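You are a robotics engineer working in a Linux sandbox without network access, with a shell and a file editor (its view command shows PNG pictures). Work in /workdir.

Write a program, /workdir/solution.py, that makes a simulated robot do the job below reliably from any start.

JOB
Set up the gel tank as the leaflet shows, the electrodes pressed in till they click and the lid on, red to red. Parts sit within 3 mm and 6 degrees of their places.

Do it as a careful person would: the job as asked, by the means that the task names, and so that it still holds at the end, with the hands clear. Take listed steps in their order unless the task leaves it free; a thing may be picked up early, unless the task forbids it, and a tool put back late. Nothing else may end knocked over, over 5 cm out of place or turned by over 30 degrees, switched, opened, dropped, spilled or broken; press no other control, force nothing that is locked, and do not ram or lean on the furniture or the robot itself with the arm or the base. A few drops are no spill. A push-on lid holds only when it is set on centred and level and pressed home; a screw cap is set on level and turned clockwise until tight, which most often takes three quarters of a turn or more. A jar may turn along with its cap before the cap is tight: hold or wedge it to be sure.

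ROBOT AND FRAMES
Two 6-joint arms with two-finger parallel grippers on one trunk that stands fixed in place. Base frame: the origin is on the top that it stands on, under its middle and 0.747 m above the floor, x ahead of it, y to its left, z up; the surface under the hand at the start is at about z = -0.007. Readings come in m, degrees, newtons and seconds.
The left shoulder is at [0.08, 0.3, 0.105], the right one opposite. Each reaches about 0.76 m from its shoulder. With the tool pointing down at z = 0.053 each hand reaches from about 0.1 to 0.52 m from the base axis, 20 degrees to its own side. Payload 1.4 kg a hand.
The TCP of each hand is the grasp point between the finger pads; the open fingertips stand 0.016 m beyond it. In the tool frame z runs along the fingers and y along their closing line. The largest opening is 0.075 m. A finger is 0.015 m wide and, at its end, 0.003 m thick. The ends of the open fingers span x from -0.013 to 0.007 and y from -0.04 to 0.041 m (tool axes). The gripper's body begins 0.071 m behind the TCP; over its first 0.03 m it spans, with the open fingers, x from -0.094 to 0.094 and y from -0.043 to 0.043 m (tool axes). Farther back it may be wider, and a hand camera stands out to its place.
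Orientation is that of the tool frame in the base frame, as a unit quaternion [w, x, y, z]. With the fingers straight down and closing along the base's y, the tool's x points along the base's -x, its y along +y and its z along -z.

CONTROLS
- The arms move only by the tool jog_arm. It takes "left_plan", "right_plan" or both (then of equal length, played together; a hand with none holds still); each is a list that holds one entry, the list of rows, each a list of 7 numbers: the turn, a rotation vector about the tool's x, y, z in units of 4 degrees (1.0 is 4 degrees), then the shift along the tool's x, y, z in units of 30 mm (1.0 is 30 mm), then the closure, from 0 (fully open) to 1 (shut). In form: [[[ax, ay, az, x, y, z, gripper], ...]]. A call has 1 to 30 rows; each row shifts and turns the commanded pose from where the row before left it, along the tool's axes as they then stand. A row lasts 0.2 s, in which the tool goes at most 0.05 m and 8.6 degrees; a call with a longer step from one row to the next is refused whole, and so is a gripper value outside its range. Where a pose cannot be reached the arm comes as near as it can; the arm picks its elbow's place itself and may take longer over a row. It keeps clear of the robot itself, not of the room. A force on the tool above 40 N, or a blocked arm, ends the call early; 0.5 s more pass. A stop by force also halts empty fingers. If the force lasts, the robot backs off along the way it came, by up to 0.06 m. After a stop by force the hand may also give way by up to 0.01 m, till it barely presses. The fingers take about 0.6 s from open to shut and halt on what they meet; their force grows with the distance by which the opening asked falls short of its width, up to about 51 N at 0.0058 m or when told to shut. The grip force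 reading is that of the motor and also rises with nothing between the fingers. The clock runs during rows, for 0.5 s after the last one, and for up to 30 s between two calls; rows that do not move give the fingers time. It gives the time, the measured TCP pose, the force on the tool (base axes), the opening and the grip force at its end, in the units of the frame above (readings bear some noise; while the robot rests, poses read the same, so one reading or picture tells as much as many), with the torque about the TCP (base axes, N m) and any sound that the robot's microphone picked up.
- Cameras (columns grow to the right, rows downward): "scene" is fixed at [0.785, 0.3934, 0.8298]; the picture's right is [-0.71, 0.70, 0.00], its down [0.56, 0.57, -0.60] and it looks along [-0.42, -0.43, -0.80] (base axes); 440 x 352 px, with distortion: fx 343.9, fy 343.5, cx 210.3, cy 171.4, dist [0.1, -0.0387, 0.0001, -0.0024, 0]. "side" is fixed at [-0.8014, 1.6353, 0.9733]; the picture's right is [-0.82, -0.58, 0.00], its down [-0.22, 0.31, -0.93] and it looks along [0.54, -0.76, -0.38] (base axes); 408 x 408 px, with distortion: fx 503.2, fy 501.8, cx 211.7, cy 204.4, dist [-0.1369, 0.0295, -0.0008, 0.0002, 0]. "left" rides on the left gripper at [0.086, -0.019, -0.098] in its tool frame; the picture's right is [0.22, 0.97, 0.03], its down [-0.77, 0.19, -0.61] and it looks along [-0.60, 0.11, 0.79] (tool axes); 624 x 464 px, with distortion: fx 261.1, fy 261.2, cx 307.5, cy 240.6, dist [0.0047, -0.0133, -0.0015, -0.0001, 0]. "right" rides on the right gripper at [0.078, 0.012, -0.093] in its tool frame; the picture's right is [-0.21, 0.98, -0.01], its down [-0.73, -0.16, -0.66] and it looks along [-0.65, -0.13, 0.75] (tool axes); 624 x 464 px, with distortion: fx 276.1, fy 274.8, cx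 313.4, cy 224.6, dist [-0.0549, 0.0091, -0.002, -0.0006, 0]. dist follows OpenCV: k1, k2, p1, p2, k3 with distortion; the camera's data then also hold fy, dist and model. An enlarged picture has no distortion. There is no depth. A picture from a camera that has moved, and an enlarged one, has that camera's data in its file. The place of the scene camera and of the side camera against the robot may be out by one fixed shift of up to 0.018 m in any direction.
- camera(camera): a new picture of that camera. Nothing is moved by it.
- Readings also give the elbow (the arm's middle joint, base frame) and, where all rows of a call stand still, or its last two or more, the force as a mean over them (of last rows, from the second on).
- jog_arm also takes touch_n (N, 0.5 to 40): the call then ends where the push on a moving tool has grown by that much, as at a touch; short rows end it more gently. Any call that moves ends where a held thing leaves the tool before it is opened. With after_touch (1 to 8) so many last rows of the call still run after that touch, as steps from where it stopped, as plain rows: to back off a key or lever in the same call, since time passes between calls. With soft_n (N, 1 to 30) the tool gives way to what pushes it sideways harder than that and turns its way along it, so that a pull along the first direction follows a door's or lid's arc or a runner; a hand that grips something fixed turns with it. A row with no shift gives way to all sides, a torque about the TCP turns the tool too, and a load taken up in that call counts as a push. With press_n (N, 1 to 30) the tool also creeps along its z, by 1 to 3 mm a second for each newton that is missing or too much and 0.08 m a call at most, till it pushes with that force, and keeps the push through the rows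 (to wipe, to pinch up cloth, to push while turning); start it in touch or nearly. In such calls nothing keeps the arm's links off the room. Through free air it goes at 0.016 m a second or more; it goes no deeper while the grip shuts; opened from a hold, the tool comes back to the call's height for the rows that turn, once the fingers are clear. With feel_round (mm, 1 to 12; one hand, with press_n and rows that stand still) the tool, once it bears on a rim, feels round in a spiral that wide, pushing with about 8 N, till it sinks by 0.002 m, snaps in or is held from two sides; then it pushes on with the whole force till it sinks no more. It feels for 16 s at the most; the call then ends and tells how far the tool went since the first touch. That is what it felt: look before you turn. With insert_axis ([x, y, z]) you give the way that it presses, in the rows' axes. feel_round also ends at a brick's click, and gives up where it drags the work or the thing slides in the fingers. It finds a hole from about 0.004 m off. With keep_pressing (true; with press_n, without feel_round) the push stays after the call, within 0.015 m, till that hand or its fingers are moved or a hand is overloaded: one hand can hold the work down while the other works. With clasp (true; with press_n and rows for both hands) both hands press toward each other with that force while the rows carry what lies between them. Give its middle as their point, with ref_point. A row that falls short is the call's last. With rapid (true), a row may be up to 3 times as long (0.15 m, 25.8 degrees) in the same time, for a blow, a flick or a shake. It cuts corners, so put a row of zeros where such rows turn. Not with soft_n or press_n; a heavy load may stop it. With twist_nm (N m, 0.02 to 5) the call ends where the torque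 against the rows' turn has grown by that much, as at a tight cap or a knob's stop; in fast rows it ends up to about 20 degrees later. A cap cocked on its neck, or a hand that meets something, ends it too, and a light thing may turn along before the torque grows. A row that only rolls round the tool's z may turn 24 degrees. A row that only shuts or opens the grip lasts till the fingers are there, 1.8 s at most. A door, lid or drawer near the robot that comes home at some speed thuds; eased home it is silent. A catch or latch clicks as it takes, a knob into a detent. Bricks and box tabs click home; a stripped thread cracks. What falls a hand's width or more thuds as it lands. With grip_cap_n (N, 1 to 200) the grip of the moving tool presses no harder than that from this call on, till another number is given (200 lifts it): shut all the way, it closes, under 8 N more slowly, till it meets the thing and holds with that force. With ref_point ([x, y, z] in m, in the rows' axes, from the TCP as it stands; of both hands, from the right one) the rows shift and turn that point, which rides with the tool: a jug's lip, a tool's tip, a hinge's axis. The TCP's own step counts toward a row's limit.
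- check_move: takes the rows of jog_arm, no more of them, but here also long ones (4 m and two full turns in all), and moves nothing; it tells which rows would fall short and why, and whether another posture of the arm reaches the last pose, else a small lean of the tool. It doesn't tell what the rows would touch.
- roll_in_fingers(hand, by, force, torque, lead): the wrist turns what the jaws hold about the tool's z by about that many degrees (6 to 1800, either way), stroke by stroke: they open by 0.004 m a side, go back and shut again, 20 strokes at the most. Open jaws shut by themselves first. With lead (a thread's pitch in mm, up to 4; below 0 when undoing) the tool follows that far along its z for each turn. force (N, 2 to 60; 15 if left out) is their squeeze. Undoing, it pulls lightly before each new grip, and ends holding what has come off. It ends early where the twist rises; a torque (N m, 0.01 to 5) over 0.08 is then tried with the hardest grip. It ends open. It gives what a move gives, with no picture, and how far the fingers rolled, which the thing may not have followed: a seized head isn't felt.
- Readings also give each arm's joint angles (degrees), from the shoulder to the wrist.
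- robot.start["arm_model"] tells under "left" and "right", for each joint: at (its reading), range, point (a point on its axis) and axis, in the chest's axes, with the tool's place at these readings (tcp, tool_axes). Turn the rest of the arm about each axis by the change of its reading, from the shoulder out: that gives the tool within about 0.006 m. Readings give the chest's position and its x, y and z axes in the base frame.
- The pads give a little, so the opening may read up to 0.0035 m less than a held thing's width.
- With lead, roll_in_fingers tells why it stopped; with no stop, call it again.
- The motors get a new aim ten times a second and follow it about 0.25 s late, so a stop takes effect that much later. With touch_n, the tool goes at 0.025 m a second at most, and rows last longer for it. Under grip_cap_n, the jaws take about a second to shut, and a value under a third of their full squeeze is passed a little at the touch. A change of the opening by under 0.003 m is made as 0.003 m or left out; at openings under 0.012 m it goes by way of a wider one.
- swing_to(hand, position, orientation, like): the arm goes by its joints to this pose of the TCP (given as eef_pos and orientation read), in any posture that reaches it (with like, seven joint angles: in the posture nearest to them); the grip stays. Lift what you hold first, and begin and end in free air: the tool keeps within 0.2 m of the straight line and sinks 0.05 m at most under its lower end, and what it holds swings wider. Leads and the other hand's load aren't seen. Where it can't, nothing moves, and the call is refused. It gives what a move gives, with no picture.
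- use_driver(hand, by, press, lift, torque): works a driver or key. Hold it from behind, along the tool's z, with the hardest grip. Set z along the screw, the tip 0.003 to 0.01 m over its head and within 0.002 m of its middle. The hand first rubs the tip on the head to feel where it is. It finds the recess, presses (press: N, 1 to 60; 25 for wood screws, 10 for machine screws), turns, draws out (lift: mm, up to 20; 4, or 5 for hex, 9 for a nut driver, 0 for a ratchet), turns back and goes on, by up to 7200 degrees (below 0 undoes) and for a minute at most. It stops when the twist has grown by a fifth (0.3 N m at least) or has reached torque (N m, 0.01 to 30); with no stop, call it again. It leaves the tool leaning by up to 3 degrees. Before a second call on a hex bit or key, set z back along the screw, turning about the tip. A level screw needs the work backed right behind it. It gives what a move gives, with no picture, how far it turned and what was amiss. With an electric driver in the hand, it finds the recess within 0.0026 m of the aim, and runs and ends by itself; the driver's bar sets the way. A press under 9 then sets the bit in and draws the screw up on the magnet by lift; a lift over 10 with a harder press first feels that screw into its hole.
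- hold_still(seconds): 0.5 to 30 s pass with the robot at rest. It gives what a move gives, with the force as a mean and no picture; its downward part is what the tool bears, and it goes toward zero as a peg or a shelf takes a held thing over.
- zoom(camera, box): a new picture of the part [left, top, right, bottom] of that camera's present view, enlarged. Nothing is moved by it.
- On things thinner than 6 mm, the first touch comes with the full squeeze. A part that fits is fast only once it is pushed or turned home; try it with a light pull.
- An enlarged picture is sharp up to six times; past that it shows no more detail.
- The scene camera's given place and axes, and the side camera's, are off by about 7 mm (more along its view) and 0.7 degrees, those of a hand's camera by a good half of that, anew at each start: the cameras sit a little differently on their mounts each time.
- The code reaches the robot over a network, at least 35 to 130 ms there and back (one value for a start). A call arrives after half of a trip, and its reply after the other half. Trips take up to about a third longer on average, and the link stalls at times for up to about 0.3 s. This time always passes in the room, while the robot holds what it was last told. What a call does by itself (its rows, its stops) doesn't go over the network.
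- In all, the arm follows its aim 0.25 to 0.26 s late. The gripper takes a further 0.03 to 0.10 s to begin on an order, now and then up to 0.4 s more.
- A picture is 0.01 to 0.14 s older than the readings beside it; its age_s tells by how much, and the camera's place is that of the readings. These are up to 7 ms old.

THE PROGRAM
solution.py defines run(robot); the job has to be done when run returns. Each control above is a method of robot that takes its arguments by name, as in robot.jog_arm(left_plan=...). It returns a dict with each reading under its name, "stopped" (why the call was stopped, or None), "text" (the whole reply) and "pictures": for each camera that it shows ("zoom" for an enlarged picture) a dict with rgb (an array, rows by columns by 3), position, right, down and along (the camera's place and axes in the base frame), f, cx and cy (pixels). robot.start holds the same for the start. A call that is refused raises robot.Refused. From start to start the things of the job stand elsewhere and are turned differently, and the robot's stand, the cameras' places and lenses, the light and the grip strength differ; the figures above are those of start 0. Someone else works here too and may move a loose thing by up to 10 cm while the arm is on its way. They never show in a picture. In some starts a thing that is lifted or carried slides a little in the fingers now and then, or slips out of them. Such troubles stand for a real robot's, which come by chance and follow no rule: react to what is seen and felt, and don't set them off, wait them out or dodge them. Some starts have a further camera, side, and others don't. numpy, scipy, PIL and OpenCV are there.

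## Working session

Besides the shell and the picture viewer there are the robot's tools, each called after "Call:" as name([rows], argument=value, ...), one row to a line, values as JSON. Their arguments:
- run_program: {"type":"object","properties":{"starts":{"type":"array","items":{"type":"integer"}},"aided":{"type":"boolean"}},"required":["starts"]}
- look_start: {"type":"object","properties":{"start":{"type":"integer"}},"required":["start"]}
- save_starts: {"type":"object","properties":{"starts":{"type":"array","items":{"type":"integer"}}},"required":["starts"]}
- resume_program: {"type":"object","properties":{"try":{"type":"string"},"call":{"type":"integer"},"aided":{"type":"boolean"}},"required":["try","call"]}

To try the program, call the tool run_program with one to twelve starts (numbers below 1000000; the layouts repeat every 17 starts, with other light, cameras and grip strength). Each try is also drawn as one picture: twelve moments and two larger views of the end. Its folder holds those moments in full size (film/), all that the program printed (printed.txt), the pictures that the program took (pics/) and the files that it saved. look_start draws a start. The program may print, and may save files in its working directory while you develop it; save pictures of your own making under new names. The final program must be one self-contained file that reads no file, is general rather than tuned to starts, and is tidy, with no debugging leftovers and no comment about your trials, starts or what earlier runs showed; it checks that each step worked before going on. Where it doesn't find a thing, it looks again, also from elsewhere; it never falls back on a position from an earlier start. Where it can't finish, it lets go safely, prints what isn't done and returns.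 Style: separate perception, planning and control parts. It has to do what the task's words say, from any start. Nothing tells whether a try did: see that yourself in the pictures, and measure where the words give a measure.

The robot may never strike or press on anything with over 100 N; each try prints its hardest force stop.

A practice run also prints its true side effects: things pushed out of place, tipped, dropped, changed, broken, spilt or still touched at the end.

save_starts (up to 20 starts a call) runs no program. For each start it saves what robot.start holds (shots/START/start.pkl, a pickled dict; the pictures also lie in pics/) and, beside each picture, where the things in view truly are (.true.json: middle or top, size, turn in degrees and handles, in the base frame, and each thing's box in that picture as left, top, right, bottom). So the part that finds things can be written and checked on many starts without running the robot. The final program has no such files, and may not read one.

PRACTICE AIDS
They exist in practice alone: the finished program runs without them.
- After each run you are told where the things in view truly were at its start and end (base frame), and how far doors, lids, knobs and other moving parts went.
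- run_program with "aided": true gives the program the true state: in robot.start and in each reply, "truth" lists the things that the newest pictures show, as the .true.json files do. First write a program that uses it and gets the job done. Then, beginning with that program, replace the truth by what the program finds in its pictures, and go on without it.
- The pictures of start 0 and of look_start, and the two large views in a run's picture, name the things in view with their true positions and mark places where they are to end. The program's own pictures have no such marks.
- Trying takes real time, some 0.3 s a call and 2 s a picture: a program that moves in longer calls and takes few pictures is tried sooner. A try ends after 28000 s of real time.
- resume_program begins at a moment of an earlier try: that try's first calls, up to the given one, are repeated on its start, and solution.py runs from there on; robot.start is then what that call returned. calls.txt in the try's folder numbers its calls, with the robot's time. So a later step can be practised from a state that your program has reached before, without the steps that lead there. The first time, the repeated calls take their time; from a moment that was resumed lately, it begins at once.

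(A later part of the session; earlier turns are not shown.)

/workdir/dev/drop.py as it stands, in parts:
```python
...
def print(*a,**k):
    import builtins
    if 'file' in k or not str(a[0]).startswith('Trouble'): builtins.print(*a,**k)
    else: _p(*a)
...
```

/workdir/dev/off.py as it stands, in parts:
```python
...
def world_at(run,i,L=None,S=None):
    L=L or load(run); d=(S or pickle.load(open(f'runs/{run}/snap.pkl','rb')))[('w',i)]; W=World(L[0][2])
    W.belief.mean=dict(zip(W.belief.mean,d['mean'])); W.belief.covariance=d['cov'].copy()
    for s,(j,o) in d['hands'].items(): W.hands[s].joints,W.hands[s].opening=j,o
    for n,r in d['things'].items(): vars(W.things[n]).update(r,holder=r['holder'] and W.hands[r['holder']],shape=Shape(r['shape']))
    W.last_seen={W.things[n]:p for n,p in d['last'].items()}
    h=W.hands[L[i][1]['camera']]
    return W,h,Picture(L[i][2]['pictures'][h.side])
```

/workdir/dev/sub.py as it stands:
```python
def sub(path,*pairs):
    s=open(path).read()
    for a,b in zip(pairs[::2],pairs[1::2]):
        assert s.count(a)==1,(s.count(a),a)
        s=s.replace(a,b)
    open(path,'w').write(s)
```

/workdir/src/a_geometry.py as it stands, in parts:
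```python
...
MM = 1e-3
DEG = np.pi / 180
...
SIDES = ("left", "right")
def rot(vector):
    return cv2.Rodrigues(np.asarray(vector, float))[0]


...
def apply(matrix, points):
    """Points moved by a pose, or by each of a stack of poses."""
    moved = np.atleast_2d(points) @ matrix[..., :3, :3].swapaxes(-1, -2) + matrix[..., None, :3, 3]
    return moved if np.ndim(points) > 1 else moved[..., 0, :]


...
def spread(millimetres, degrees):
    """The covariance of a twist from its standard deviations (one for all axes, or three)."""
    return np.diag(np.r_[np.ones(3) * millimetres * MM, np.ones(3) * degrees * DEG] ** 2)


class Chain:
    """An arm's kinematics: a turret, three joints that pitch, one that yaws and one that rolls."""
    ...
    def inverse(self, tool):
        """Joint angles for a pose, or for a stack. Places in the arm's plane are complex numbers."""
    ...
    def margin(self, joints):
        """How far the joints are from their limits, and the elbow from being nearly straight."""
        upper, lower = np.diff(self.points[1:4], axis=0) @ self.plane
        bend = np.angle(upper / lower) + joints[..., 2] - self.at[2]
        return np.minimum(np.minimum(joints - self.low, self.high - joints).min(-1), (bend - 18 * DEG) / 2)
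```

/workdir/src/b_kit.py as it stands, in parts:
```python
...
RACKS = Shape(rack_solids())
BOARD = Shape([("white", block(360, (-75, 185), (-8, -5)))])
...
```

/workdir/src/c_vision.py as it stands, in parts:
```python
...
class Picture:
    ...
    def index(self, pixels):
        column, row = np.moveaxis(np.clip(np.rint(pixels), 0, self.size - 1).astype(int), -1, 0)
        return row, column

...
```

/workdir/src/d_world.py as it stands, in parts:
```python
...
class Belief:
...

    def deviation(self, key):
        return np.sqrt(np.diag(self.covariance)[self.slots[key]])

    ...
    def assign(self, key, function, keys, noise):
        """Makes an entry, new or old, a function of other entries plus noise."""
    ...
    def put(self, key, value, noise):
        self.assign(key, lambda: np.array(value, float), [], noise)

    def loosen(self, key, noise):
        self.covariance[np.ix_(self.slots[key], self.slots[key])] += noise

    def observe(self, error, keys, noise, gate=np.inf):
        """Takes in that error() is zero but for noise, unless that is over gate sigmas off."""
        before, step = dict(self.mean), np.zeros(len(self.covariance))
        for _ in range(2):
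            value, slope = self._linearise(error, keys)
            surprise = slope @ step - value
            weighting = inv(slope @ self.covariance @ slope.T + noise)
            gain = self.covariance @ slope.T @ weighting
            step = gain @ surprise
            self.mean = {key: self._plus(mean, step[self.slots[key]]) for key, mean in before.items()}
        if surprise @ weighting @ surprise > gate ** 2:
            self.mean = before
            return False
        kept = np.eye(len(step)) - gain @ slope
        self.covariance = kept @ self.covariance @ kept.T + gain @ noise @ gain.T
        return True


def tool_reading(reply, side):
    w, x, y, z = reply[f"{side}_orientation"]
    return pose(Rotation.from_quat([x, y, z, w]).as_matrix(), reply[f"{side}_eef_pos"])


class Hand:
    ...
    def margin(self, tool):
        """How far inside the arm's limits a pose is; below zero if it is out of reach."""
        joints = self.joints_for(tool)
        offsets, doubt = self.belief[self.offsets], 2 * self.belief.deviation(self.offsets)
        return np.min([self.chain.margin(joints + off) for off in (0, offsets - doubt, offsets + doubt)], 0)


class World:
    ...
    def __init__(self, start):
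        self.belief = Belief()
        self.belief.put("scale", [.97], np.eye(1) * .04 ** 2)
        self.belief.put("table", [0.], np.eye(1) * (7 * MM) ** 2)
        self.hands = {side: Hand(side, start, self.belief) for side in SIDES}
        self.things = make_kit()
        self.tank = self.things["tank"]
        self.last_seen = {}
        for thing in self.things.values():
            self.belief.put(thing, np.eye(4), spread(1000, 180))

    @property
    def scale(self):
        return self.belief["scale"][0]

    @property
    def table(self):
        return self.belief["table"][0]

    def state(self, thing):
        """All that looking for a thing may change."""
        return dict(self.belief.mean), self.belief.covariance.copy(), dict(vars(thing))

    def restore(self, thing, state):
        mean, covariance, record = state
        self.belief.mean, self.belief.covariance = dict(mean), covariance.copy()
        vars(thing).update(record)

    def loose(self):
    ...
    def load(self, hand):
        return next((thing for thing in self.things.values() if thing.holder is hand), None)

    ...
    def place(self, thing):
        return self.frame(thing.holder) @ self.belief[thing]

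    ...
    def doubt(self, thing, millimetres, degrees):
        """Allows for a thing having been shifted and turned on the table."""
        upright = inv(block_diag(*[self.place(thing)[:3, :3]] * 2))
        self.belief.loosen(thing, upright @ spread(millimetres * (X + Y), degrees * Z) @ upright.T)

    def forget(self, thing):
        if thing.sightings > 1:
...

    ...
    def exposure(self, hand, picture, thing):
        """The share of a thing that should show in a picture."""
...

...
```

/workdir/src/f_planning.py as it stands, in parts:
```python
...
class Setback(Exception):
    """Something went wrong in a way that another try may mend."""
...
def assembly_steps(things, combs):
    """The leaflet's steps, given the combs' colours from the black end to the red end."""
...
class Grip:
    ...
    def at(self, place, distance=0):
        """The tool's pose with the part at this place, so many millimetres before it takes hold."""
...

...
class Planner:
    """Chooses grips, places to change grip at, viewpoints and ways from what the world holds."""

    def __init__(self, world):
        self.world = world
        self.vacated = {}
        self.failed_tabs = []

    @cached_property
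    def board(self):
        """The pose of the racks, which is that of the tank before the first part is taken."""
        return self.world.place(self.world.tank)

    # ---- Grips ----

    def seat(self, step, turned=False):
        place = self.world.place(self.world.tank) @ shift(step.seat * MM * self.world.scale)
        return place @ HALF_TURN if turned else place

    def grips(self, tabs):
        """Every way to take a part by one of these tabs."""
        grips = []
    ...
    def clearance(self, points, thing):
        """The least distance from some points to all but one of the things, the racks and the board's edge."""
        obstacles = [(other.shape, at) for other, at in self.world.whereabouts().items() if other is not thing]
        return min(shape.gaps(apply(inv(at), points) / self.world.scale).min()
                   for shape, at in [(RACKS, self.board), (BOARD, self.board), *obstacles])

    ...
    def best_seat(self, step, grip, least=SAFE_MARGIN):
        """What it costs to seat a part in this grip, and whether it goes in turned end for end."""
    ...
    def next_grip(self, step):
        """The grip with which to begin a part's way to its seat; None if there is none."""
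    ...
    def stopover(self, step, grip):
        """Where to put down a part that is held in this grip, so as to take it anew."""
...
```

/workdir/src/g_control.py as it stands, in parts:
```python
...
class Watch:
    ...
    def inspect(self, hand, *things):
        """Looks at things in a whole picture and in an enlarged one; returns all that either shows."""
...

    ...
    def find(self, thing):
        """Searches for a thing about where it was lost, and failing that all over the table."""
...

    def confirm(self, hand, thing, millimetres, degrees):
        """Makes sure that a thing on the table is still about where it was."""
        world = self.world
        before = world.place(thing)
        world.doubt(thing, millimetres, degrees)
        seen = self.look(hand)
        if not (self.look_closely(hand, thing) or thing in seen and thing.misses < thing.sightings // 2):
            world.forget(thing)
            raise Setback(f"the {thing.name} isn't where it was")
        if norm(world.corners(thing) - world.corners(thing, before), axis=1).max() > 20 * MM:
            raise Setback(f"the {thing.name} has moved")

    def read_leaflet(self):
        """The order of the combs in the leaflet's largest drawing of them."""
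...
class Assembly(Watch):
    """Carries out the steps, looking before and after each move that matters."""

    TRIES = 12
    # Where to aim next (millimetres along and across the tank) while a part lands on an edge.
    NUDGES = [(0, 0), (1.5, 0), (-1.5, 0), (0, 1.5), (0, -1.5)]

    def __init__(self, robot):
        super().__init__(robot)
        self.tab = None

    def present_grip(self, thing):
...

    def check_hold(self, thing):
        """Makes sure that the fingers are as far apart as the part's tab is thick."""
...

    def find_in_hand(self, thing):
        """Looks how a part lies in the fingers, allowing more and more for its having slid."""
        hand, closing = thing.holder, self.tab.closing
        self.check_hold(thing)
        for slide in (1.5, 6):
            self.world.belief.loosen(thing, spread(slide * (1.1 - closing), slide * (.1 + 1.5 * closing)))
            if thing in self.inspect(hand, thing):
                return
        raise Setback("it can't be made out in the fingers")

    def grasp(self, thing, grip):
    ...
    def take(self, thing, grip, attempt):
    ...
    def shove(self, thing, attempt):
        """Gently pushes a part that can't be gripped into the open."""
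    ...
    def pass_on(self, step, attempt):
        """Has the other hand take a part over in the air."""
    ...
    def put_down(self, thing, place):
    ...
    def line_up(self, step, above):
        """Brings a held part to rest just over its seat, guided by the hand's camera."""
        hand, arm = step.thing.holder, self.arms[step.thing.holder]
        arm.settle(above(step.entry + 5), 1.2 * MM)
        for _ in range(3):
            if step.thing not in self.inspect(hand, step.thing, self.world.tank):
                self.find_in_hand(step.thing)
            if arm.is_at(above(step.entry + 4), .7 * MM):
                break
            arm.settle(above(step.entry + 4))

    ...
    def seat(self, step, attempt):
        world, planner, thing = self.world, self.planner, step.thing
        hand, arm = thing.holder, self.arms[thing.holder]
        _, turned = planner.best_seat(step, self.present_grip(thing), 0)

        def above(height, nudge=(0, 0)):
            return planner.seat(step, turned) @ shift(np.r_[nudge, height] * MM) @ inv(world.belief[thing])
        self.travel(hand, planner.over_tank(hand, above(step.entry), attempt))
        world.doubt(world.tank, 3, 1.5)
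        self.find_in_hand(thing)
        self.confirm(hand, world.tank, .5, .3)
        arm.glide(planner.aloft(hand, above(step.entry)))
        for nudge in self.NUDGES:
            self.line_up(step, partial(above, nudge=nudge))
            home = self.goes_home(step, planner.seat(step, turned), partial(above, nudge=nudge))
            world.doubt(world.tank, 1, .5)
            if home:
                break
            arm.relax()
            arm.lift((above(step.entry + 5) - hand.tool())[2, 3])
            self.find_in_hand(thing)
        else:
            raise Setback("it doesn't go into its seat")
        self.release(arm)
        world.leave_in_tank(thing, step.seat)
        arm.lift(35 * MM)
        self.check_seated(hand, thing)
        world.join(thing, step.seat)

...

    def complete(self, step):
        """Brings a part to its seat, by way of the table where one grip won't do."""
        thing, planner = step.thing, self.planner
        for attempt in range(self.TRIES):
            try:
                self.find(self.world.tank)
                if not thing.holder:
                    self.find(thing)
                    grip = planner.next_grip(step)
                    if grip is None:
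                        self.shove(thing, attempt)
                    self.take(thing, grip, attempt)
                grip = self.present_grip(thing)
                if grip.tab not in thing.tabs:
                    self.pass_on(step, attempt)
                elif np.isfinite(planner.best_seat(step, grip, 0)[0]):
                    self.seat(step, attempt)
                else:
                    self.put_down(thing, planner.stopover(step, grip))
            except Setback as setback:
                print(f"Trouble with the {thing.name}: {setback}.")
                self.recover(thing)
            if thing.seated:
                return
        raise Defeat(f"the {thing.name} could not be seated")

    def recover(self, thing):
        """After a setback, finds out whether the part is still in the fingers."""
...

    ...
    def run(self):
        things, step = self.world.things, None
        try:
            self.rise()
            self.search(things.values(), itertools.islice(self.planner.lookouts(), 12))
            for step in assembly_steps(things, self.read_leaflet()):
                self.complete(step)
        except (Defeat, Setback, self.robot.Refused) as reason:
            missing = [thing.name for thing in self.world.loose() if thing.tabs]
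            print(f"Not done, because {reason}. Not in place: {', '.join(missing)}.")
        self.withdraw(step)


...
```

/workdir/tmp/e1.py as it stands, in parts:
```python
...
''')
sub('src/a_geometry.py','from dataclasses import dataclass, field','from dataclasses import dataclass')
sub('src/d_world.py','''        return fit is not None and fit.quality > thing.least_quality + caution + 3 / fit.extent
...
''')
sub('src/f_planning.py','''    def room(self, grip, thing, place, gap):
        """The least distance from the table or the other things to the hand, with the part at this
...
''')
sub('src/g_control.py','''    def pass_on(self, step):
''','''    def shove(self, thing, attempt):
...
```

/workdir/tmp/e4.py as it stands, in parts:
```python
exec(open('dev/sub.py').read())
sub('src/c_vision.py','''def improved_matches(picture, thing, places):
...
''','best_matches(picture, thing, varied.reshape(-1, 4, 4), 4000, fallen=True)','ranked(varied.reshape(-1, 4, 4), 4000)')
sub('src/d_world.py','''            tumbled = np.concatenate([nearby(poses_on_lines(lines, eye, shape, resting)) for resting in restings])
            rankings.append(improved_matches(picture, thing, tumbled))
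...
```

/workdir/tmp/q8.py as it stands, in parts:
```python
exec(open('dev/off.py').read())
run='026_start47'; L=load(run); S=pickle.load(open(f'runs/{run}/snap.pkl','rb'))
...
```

View /workdir/tmp/m.png

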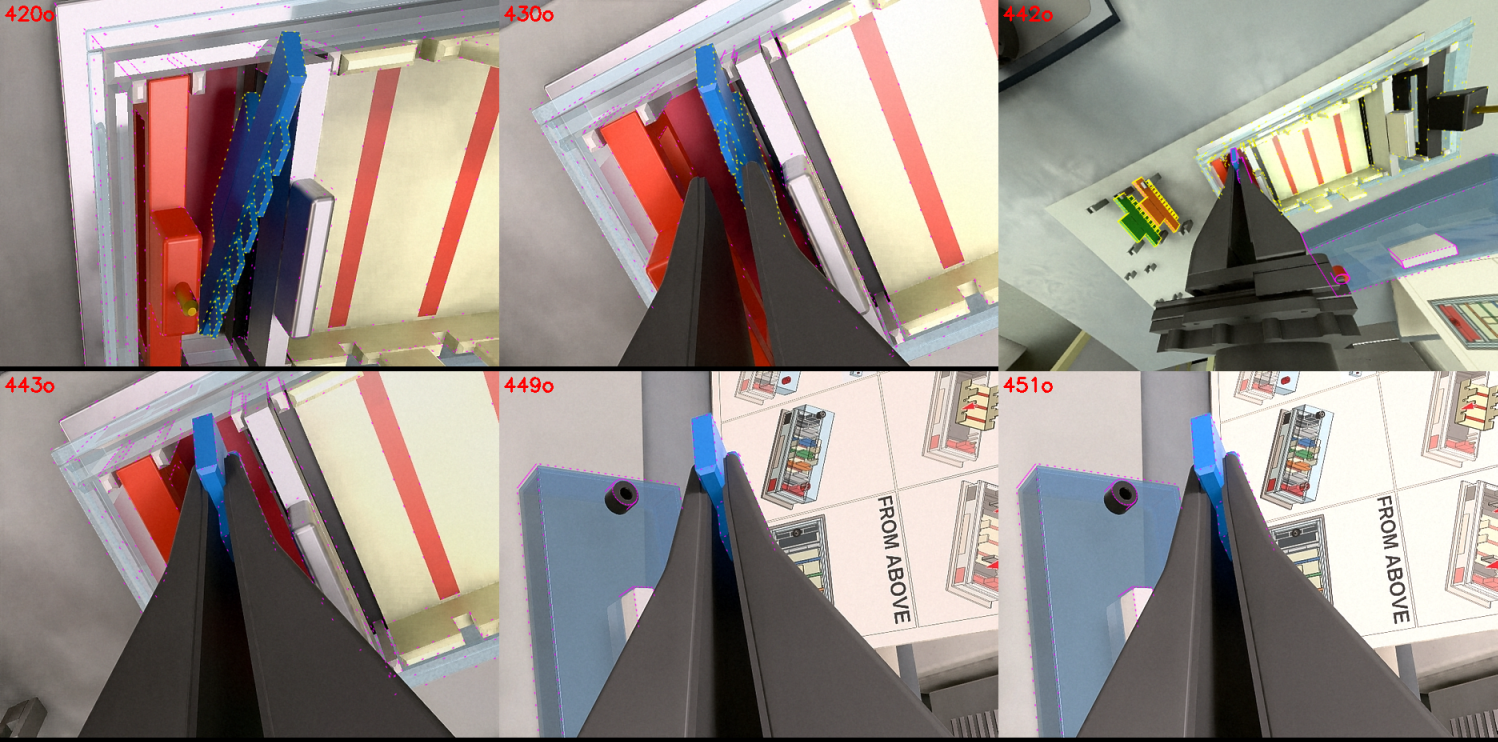

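```bash
cd /workdir && export OMP_NUM_THREADS=1; cat > tmp/e5.py <<'E'
exec(open('dev/sub.py').read())
sub('src/a_geometry.py','''        """How far the joints are from their limits, and the elbow from being nearly straight."""
        upper, lower = np.diff(self.points[1:4], axis=0) @ self.plane
        bend = np.angle(upper / lower) + joints[..., 2] - self.at[2]
        return np.minimum(np.minimum(joints - self.low, self.high - joints).min(-1), (bend - 18 * DEG) / 2)
''','''        """How far the joints are from their limits, the elbow from being nearly straight, and the
        hand's body from the upper arm."""
        upper, lower = np.diff(self.points[1:4], axis=0) @ self.plane
        _, _, elbow, pitch, _, roll = np.moveaxis(joints - self.at, -1, 0)
        body = (apply(self.home, -95 * MM * Z) - self.points[3]) @ self.plane
        body += 80 * MM * np.cos(roll) * (self.home[:3, 0] @ self.plane)
        body = (lower + body * np.exp(-1j * pitch)) * np.exp(-1j * (elbow + np.angle(upper)))
        return np.min([np.minimum(joints - self.low, self.high - joints).min(-1),
                       (np.angle(upper / lower) + elbow - 18 * DEG) / 2,
                       20 * (np.hypot(body.imag, np.maximum(body.real, 0)) - 62 * MM)], 0)
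''')
sub('src/d_world.py','''    def deviation(self, key):
''','''    def _new_axes(self, step):
        """The matrix that takes small changes over into the axes that the poses have after a step."""
        return block_diag(*[np.kron(np.eye(2), rot(-step[self.slots[key][3:]])) if mean.ndim == 2
                            else np.eye(len(mean)) for key, mean in self.mean.items()])

    def deviation(self, key):
''','''            surprise = slope @ step - value
''','''            slope = slope @ self._new_axes(step)
            surprise = slope @ step - value
''','''        kept = np.eye(len(step)) - gain @ slope
''','''        kept, gain = (self._new_axes(step) @ each for each in (np.eye(len(step)) - gain @ slope, gain))
''','''        for thing in self.things.values():
            self.belief.put(thing, np.eye(4), spread(1000, 180))
''','''        for key in (*self.things.values(), "board"):
            self.belief.put(key, np.eye(4), spread(1000, 180))
''','''    def state(self, thing):
''','''    @property
    def board(self):
        return self.belief["board"]

    def fix_board(self):
        """Notes that the kit's board lies as the tank does, which stands on it."""
        self.belief.assign("board", lambda: self.place(self.tank), [self.tank], spread(.1, .1))

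    def state(self, thing):
''')
s=open('src/f_planning.py').read()
a=s.index('    @cached_property\n    def board'); b=s.index('    # ---- Grips ----')
s=(s[:a]+s[b:]).replace('(RACKS, self.board), (BOARD, self.board)','(RACKS, self.world.board), (BOARD, self.world.board)').replace('self.board','world.board')
open('src/f_planning.py','w').write(s)
sub('src/g_control.py','''        """Looks how a part lies in the fingers, allowing more and more for its having slid."""
        hand, closing = thing.holder, self.tab.closing
        self.check_hold(thing)
        for slide in (1.5, 6):
            self.world.belief.loosen(thing, spread(slide * (1.1 - closing), slide * (.1 + 1.5 * closing)))
            if thing in self.inspect(hand, thing):
                return
        raise Setback("it can't be made out in the fingers")
''','''        """Looks how a part lies in the fingers, allowing more and more for its having slid, and tells
        whether that could be made out."""
        hand, closing = thing.holder, self.tab.closing
        self.check_hold(thing)
        if self.tab in thing.tabs or self.world.exposure(hand, hand.first_picture, thing) > .25:
            for slide in (1.5, 6):
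                self.world.belief.loosen(thing, spread(slide * (1.1 - closing), slide * (.1 + 1.5 * closing)))
                if thing in self.inspect(hand, thing):
                    return True
        return False

    def confirm_in_hand(self, thing):
        if not self.find_in_hand(thing):
            raise Setback("it can't be made out in the fingers")
''','''                self.find_in_hand(step.thing)
''','''                self.confirm_in_hand(step.thing)
''','''        world.doubt(world.tank, 3, 1.5)
        self.find_in_hand(thing)
''','''        world.doubt(world.tank, 3, 1.5)
        self.confirm_in_hand(thing)
''','''        """Brings a part to its seat, by way of the table where one grip won't do."""
        thing, planner = step.thing, self.planner
        for attempt in range(self.TRIES):
            try:
                self.find(self.world.tank)
                if not thing.holder:
                    self.find(thing)
                    grip = planner.next_grip(step)
                    if grip is None:
                        self.shove(thing, attempt)
                    self.take(thing, grip, attempt)
                grip = self.present_grip(thing)
                if grip.tab not in thing.tabs:
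                    self.pass_on(step, attempt)
                elif np.isfinite(planner.best_seat(step, grip, 0)[0]):
                    self.seat(step, attempt)
                else:
                    self.put_down(thing, planner.stopover(step, grip))
            except Setback as setback:
                print(f"Trouble with the {thing.name}: {setback}.")
                self.recover(thing)
            if thing.seated:
''','''        """Goes on with a part till it is in its seat."""
        thing, setbacks = step.thing, 0
        for attempt in range(self.TRIES):
            try:
                self.advance(step, attempt, afresh=setbacks % 4 == 3)
                setbacks = 0
            except Setback as setback:
                print(f"Trouble with the {thing.name}: {setback}.")
                setbacks += 1
                self.recover(thing)
            if thing.seated:
''','''    def complete(self, step):
''','''    def advance(self, step, attempt, afresh):
        """Takes a part one stage towards its seat, by way of the other hand or the table where one grip
        won't do. To start afresh, a held part is put down, and a fallen one is pushed elsewhere."""
        thing, planner = step.thing, self.planner
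        self.find(self.world.tank)
        if not thing.holder:
            self.find(thing)
            grip = planner.next_grip(step)
            if grip is None or afresh and self.world.place(thing)[2, 2] < .9:
                self.shove(thing, attempt)
                raise Setback("it can't be gripped as it lies")
            self.take(thing, grip, attempt)
            afresh = False
        grip = self.present_grip(thing)
        if grip.tab not in thing.tabs:
            self.pass_on(step, attempt)
        elif afresh or np.isinf(planner.best_seat(step, grip, 0)[0]):
            self.put_down(thing, planner.stopover(step, grip))
        else:
            self.seat(step, attempt)

    def complete(self, step):
''','''        world.forget(thing)
        raise Setback("no arm can grip it as it lies")
''','''        world.forget(thing)
''','''            for step in assembly_steps(things, self.read_leaflet()):
''','''            self.find(self.world.tank)
            self.world.fix_board()
            for step in assembly_steps(things, self.read_leaflet()):
''','TRIES = 12','TRIES = 16')
sub('dev/off.py',"    for s,(j,o) in d['hands']","    if 'board' not in W.belief.mean: del W.belief.slots['board']; W.fix_board()\n    for s,(j,o) in d['hands']")
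E
python3 tmp/e5.py; cat > tmp/q9.py <<'E'
exec(open('dev/off.py').read())
run='026_start47'; L=load(run); S=pickle.load(open(f'runs/{run}/snap.pkl','rb'))
W,h,P=world_at(run,684,L,S)
for i in (677,678,712,732,752): print(i,h.chain.margin(h.chain.inverse(tool_reading(L[i][2],'right')))/20*1e3+62)
for d in sorted(glob.glob('runs/02[0146]_*')):
    L=pickle.load(open(d+'/log.pkl','rb')); out=[]
    for s in SIDES:
        c=Chain(L[0][2]['arm_model'][s],np.array(L[0][2]['chest position'])); j=c.inverse(np.array([tool_reading(r,s) for _,_,r in L if 'left_joint angles' in r])); j=j[j[:,2]>110*DEG]; c.low[:]=-9; c.high[:]=9
        out.append(len(j) and round(c.margin(j).min()/DEG))
    print(d[5:],out,end='; ')
E
python3 tmp/q9.py
```

```text
677 71.11693520664573
678 80.89053233499081
712 78.80454782404593
732 81.33093676667188
752 80.41301078408779
020_start40 [0, 39]; 020_start41 [40, 39]; 020_start44 [0, 38]; 020_start51 [41, 39]; 020_start52 [0, 39]; 020_start53 [0, 39]; 020_start54 [0, 39]; 020_start55 [41, 40]; 021_start41 [40, -33]; 021_start42 [39, 39]; 021_start43 [40, 39]; 024_start56 [43, 39]; 024_start57 [0, 39]; 024_start58 [40, 39]; 024_start59 [39, 39]; 024_start60 [0, 39]; 024_start61 [0, 39]; 024_start62 [0, 40]; 024_start64 [40, 39]; 026_start43 [40, 39]; 026_start47 [39, 39]; 026_start49 [41, 39]; 
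```

```bash
cd /workdir; ls; wc -l src/*.py; cat tmp/q9.py; cat src/a_geometry.py
```

```text
__pycache__
build.sh
dev
ev.sh
mont.py
pics
runs
shots
solution.py
src
start0
tmp
tr.sh
   155 src/a_geometry.py
   287 src/b_kit.py
   362 src/c_vision.py
   456 src/d_world.py
    26 src/e_leaflet.py
   404 src/f_planning.py
   502 src/g_control.py
  2192 total
exec(open('dev/off.py').read())
run='026_start47'; L=load(run); S=pickle.load(open(f'runs/{run}/snap.pkl','rb'))
W,h,P=world_at(run,684,L,S)
for i in (677,678,712,732,752): print(i,h.chain.margin(h.chain.inverse(tool_reading(L[i][2],'right')))/20*1e3+62)
for d in sorted(glob.glob('runs/02[0146]_*')):
    L=pickle.load(open(d+'/log.pkl','rb')); out=[]
    for s in SIDES:
        c=Chain(L[0][2]['arm_model'][s],np.array(L[0][2]['chest position'])); j=c.inverse(np.array([tool_reading(r,s) for _,_,r in L if 'left_joint angles' in r])); j=j[j[:,2]>110*DEG]; c.low[:]=-9; c.high[:]=9
        out.append(len(j) and round(c.margin(j).min()/DEG))
    print(d[5:],out,end='; ')
"""Sets up the gel tank as its leaflet shows: electrodes, tray, gates, combs and lid.

Perception fits solid models of the kit to the hand cameras' pictures and keeps one belief about
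where the parts are and how the arms' readings err. Planning picks an arm, a grip and a way for
each part. Control carries that out, looks at the result and tries again where it has to.

Poses are 4 x 4 matrices. Units are metres and radians, but the models are drawn in millimetres.
"""
import itertools
from contextlib import suppress
from dataclasses import dataclass
from functools import cached_property, lru_cache, partial

import cv2
import numpy as np
from numpy.linalg import inv, norm
from scipy.linalg import block_diag
from scipy.spatial import ConvexHull, cKDTree
from scipy.spatial.transform import Rotation

# ==================================================================================================
# Geometry
# ==================================================================================================

MM = 1e-3
DEG = np.pi / 180
X, Y, Z = np.eye(3)
BOTH = (-1, 1)
SIDES = ("left", "right")


def rot(vector):
    return cv2.Rodrigues(np.asarray(vector, float))[0]


def about(axis, angles):
    """The rotations about one axis by each of some angles."""
    cross, angles = np.cross(np.eye(3), axis), np.asarray(angles)[..., None, None]
    return np.eye(3) + np.sin(angles) * cross + (1 - np.cos(angles)) * (cross @ cross)


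def rotvec(rotation):
    return Rotation.from_matrix(rotation).as_rotvec()


def pose(rotation=np.eye(3), position=(0, 0, 0)):
    """A pose, or a stack of them for a stack of rotations."""
    matrix = np.zeros((*np.shape(rotation)[:-2], 4, 4))
    matrix[..., :3, :3], matrix[..., :3, 3], matrix[..., 3, 3] = rotation, position, 1
    return matrix


def shift(vector):
    return pose(position=vector)


def turn(vector):
    return pose(rot(vector))


def rescaled(place, factor):
    """A pose, or a stack of them, with its distance from the origin multiplied by a factor."""
    return pose(place[..., :3, :3], place[..., :3, 3] * factor)


def twist(step):
    """The pose made of a shift (first three numbers) and a rotation vector (last three)."""
    return pose(rot(step[3:]), step[:3])


def between(start, end):
    """The twist that leads from one pose to another, in the axes of the first."""
    step = inv(start) @ end
    return np.r_[step[:3, 3], rotvec(step[:3, :3])]


def apply(matrix, points):
    """Points moved by a pose, or by each of a stack of poses."""
    moved = np.atleast_2d(points) @ matrix[..., :3, :3].swapaxes(-1, -2) + matrix[..., None, :3, 3]
    return moved if np.ndim(points) > 1 else moved[..., 0, :]


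def unit(vectors):
    return vectors / np.maximum(norm(vectors, axis=-1, keepdims=True), 1e-12)


def bearing(vectors):
    return np.arctan2(vectors[..., 1], vectors[..., 0])


def wrapped(angle):
    return (angle + np.pi) % (2 * np.pi) - np.pi


def spread(millimetres, degrees):
    """The covariance of a twist from its standard deviations (one for all axes, or three)."""
    return np.diag(np.r_[np.ones(3) * millimetres * MM, np.ones(3) * degrees * DEG] ** 2)


class Chain:
    """An arm's kinematics: a turret, three joints that pitch, one that yaws and one that rolls."""

    JOINTS = [0, 1, 3, 4, 5, 6]

    def __init__(self, model, chest):
        self.at = np.radians(model["at"])[self.JOINTS]
        self.low, self.high = np.radians(model["range"])[self.JOINTS].T
        self.points = np.array(model["point"])[self.JOINTS] + chest
        self.axes = unit(np.array(model["axis"])[self.JOINTS])
        tool_axes = Rotation.from_matrix(np.transpose(model["tool_axes"])).as_matrix()
        self.home = pose(tool_axes, np.add(model["tcp"], chest))
        self.foot = self.points[0] * [1, 1, 0]
        self.wrist = self.points[5] + self.axes[5] * ((self.points[4] - self.points[5]) @ self.axes[5])
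        self.wrist_in_tool = apply(inv(self.home), self.wrist)
        self.plane = np.cross(self.axes[1], Z) + 1j * Z

    def forward(self, joints):
        result = np.eye(4)
        for point, axis, angle in zip(self.points, self.axes, joints - self.at):
            rotation = rot(axis * angle)
            result = result @ pose(rotation, point - rotation @ point)
        return result @ self.home

    def inverse(self, tool):
        """Joint angles for a pose, or for a stack. Places in the arm's plane are complex numbers."""
        _, across, _, _, yaw_axis, roll_axis = self.axes
        wrist = apply(tool, self.wrist_in_tool) - self.foot
        turret = wrapped(bearing(wrist) - bearing(self.wrist - self.foot))
        rest = about(Z, -turret) @ tool[..., :3, :3] @ self.home[:3, :3].T
        pointing = rest @ roll_axis
        yaw = np.arcsin(np.clip(pointing @ across, -1, 1)) - np.arcsin(across @ roll_axis)
        yaw *= np.sign(np.linalg.det([across, yaw_axis, roll_axis]))
        pitch = np.angle((roll_axis @ self.plane) / (pointing @ self.plane))
        upper, lower = np.diff(self.points[1:4], axis=0) @ self.plane
        end = ((about(Z, -turret) @ wrist[..., None])[..., 0] + self.foot - self.points[1]) @ self.plane
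        end -= np.exp(-1j * pitch) * ((self.wrist - self.points[3]) @ self.plane)
        cosine = (abs(end) ** 2 - abs(upper) ** 2 - abs(lower) ** 2) / (2 * abs(upper * lower))
        elbow = np.arccos(np.clip(cosine, -1, 1)) - np.angle(upper / lower)
        shoulder = np.angle((upper + lower * np.exp(-1j * elbow)) / end)
        rolled = (about(across, pitch) @ about(yaw_axis, yaw)).swapaxes(-1, -2) @ rest @ yaw_axis
        roll = np.arctan2(rolled @ np.cross(roll_axis, yaw_axis), rolled @ yaw_axis)
        angles = [turret * self.axes[0, 2], shoulder, elbow, pitch - shoulder - elbow, yaw, roll]
        return wrapped(self.at + np.stack(angles, -1))

    def margin(self, joints):
        """How far the joints are from their limits, the elbow from being nearly straight, and the
        hand's body from the upper arm."""
        upper, lower = np.diff(self.points[1:4], axis=0) @ self.plane
        _, _, elbow, pitch, _, roll = np.moveaxis(joints - self.at, -1, 0)
        body = (apply(self.home, -95 * MM * Z) - self.points[3]) @ self.plane
        body += 80 * MM * np.cos(roll) * (self.home[:3, 0] @ self.plane)
        body = (lower + body * np.exp(-1j * pitch)) * np.exp(-1j * (elbow + np.angle(upper)))
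        return np.min([np.minimum(joints - self.low, self.high - joints).min(-1),
                       (np.angle(upper / lower) + elbow - 18 * DEG) / 2,
                       20 * (np.hypot(body.imag, np.maximum(body.real, 0)) - 62 * MM)], 0)
```

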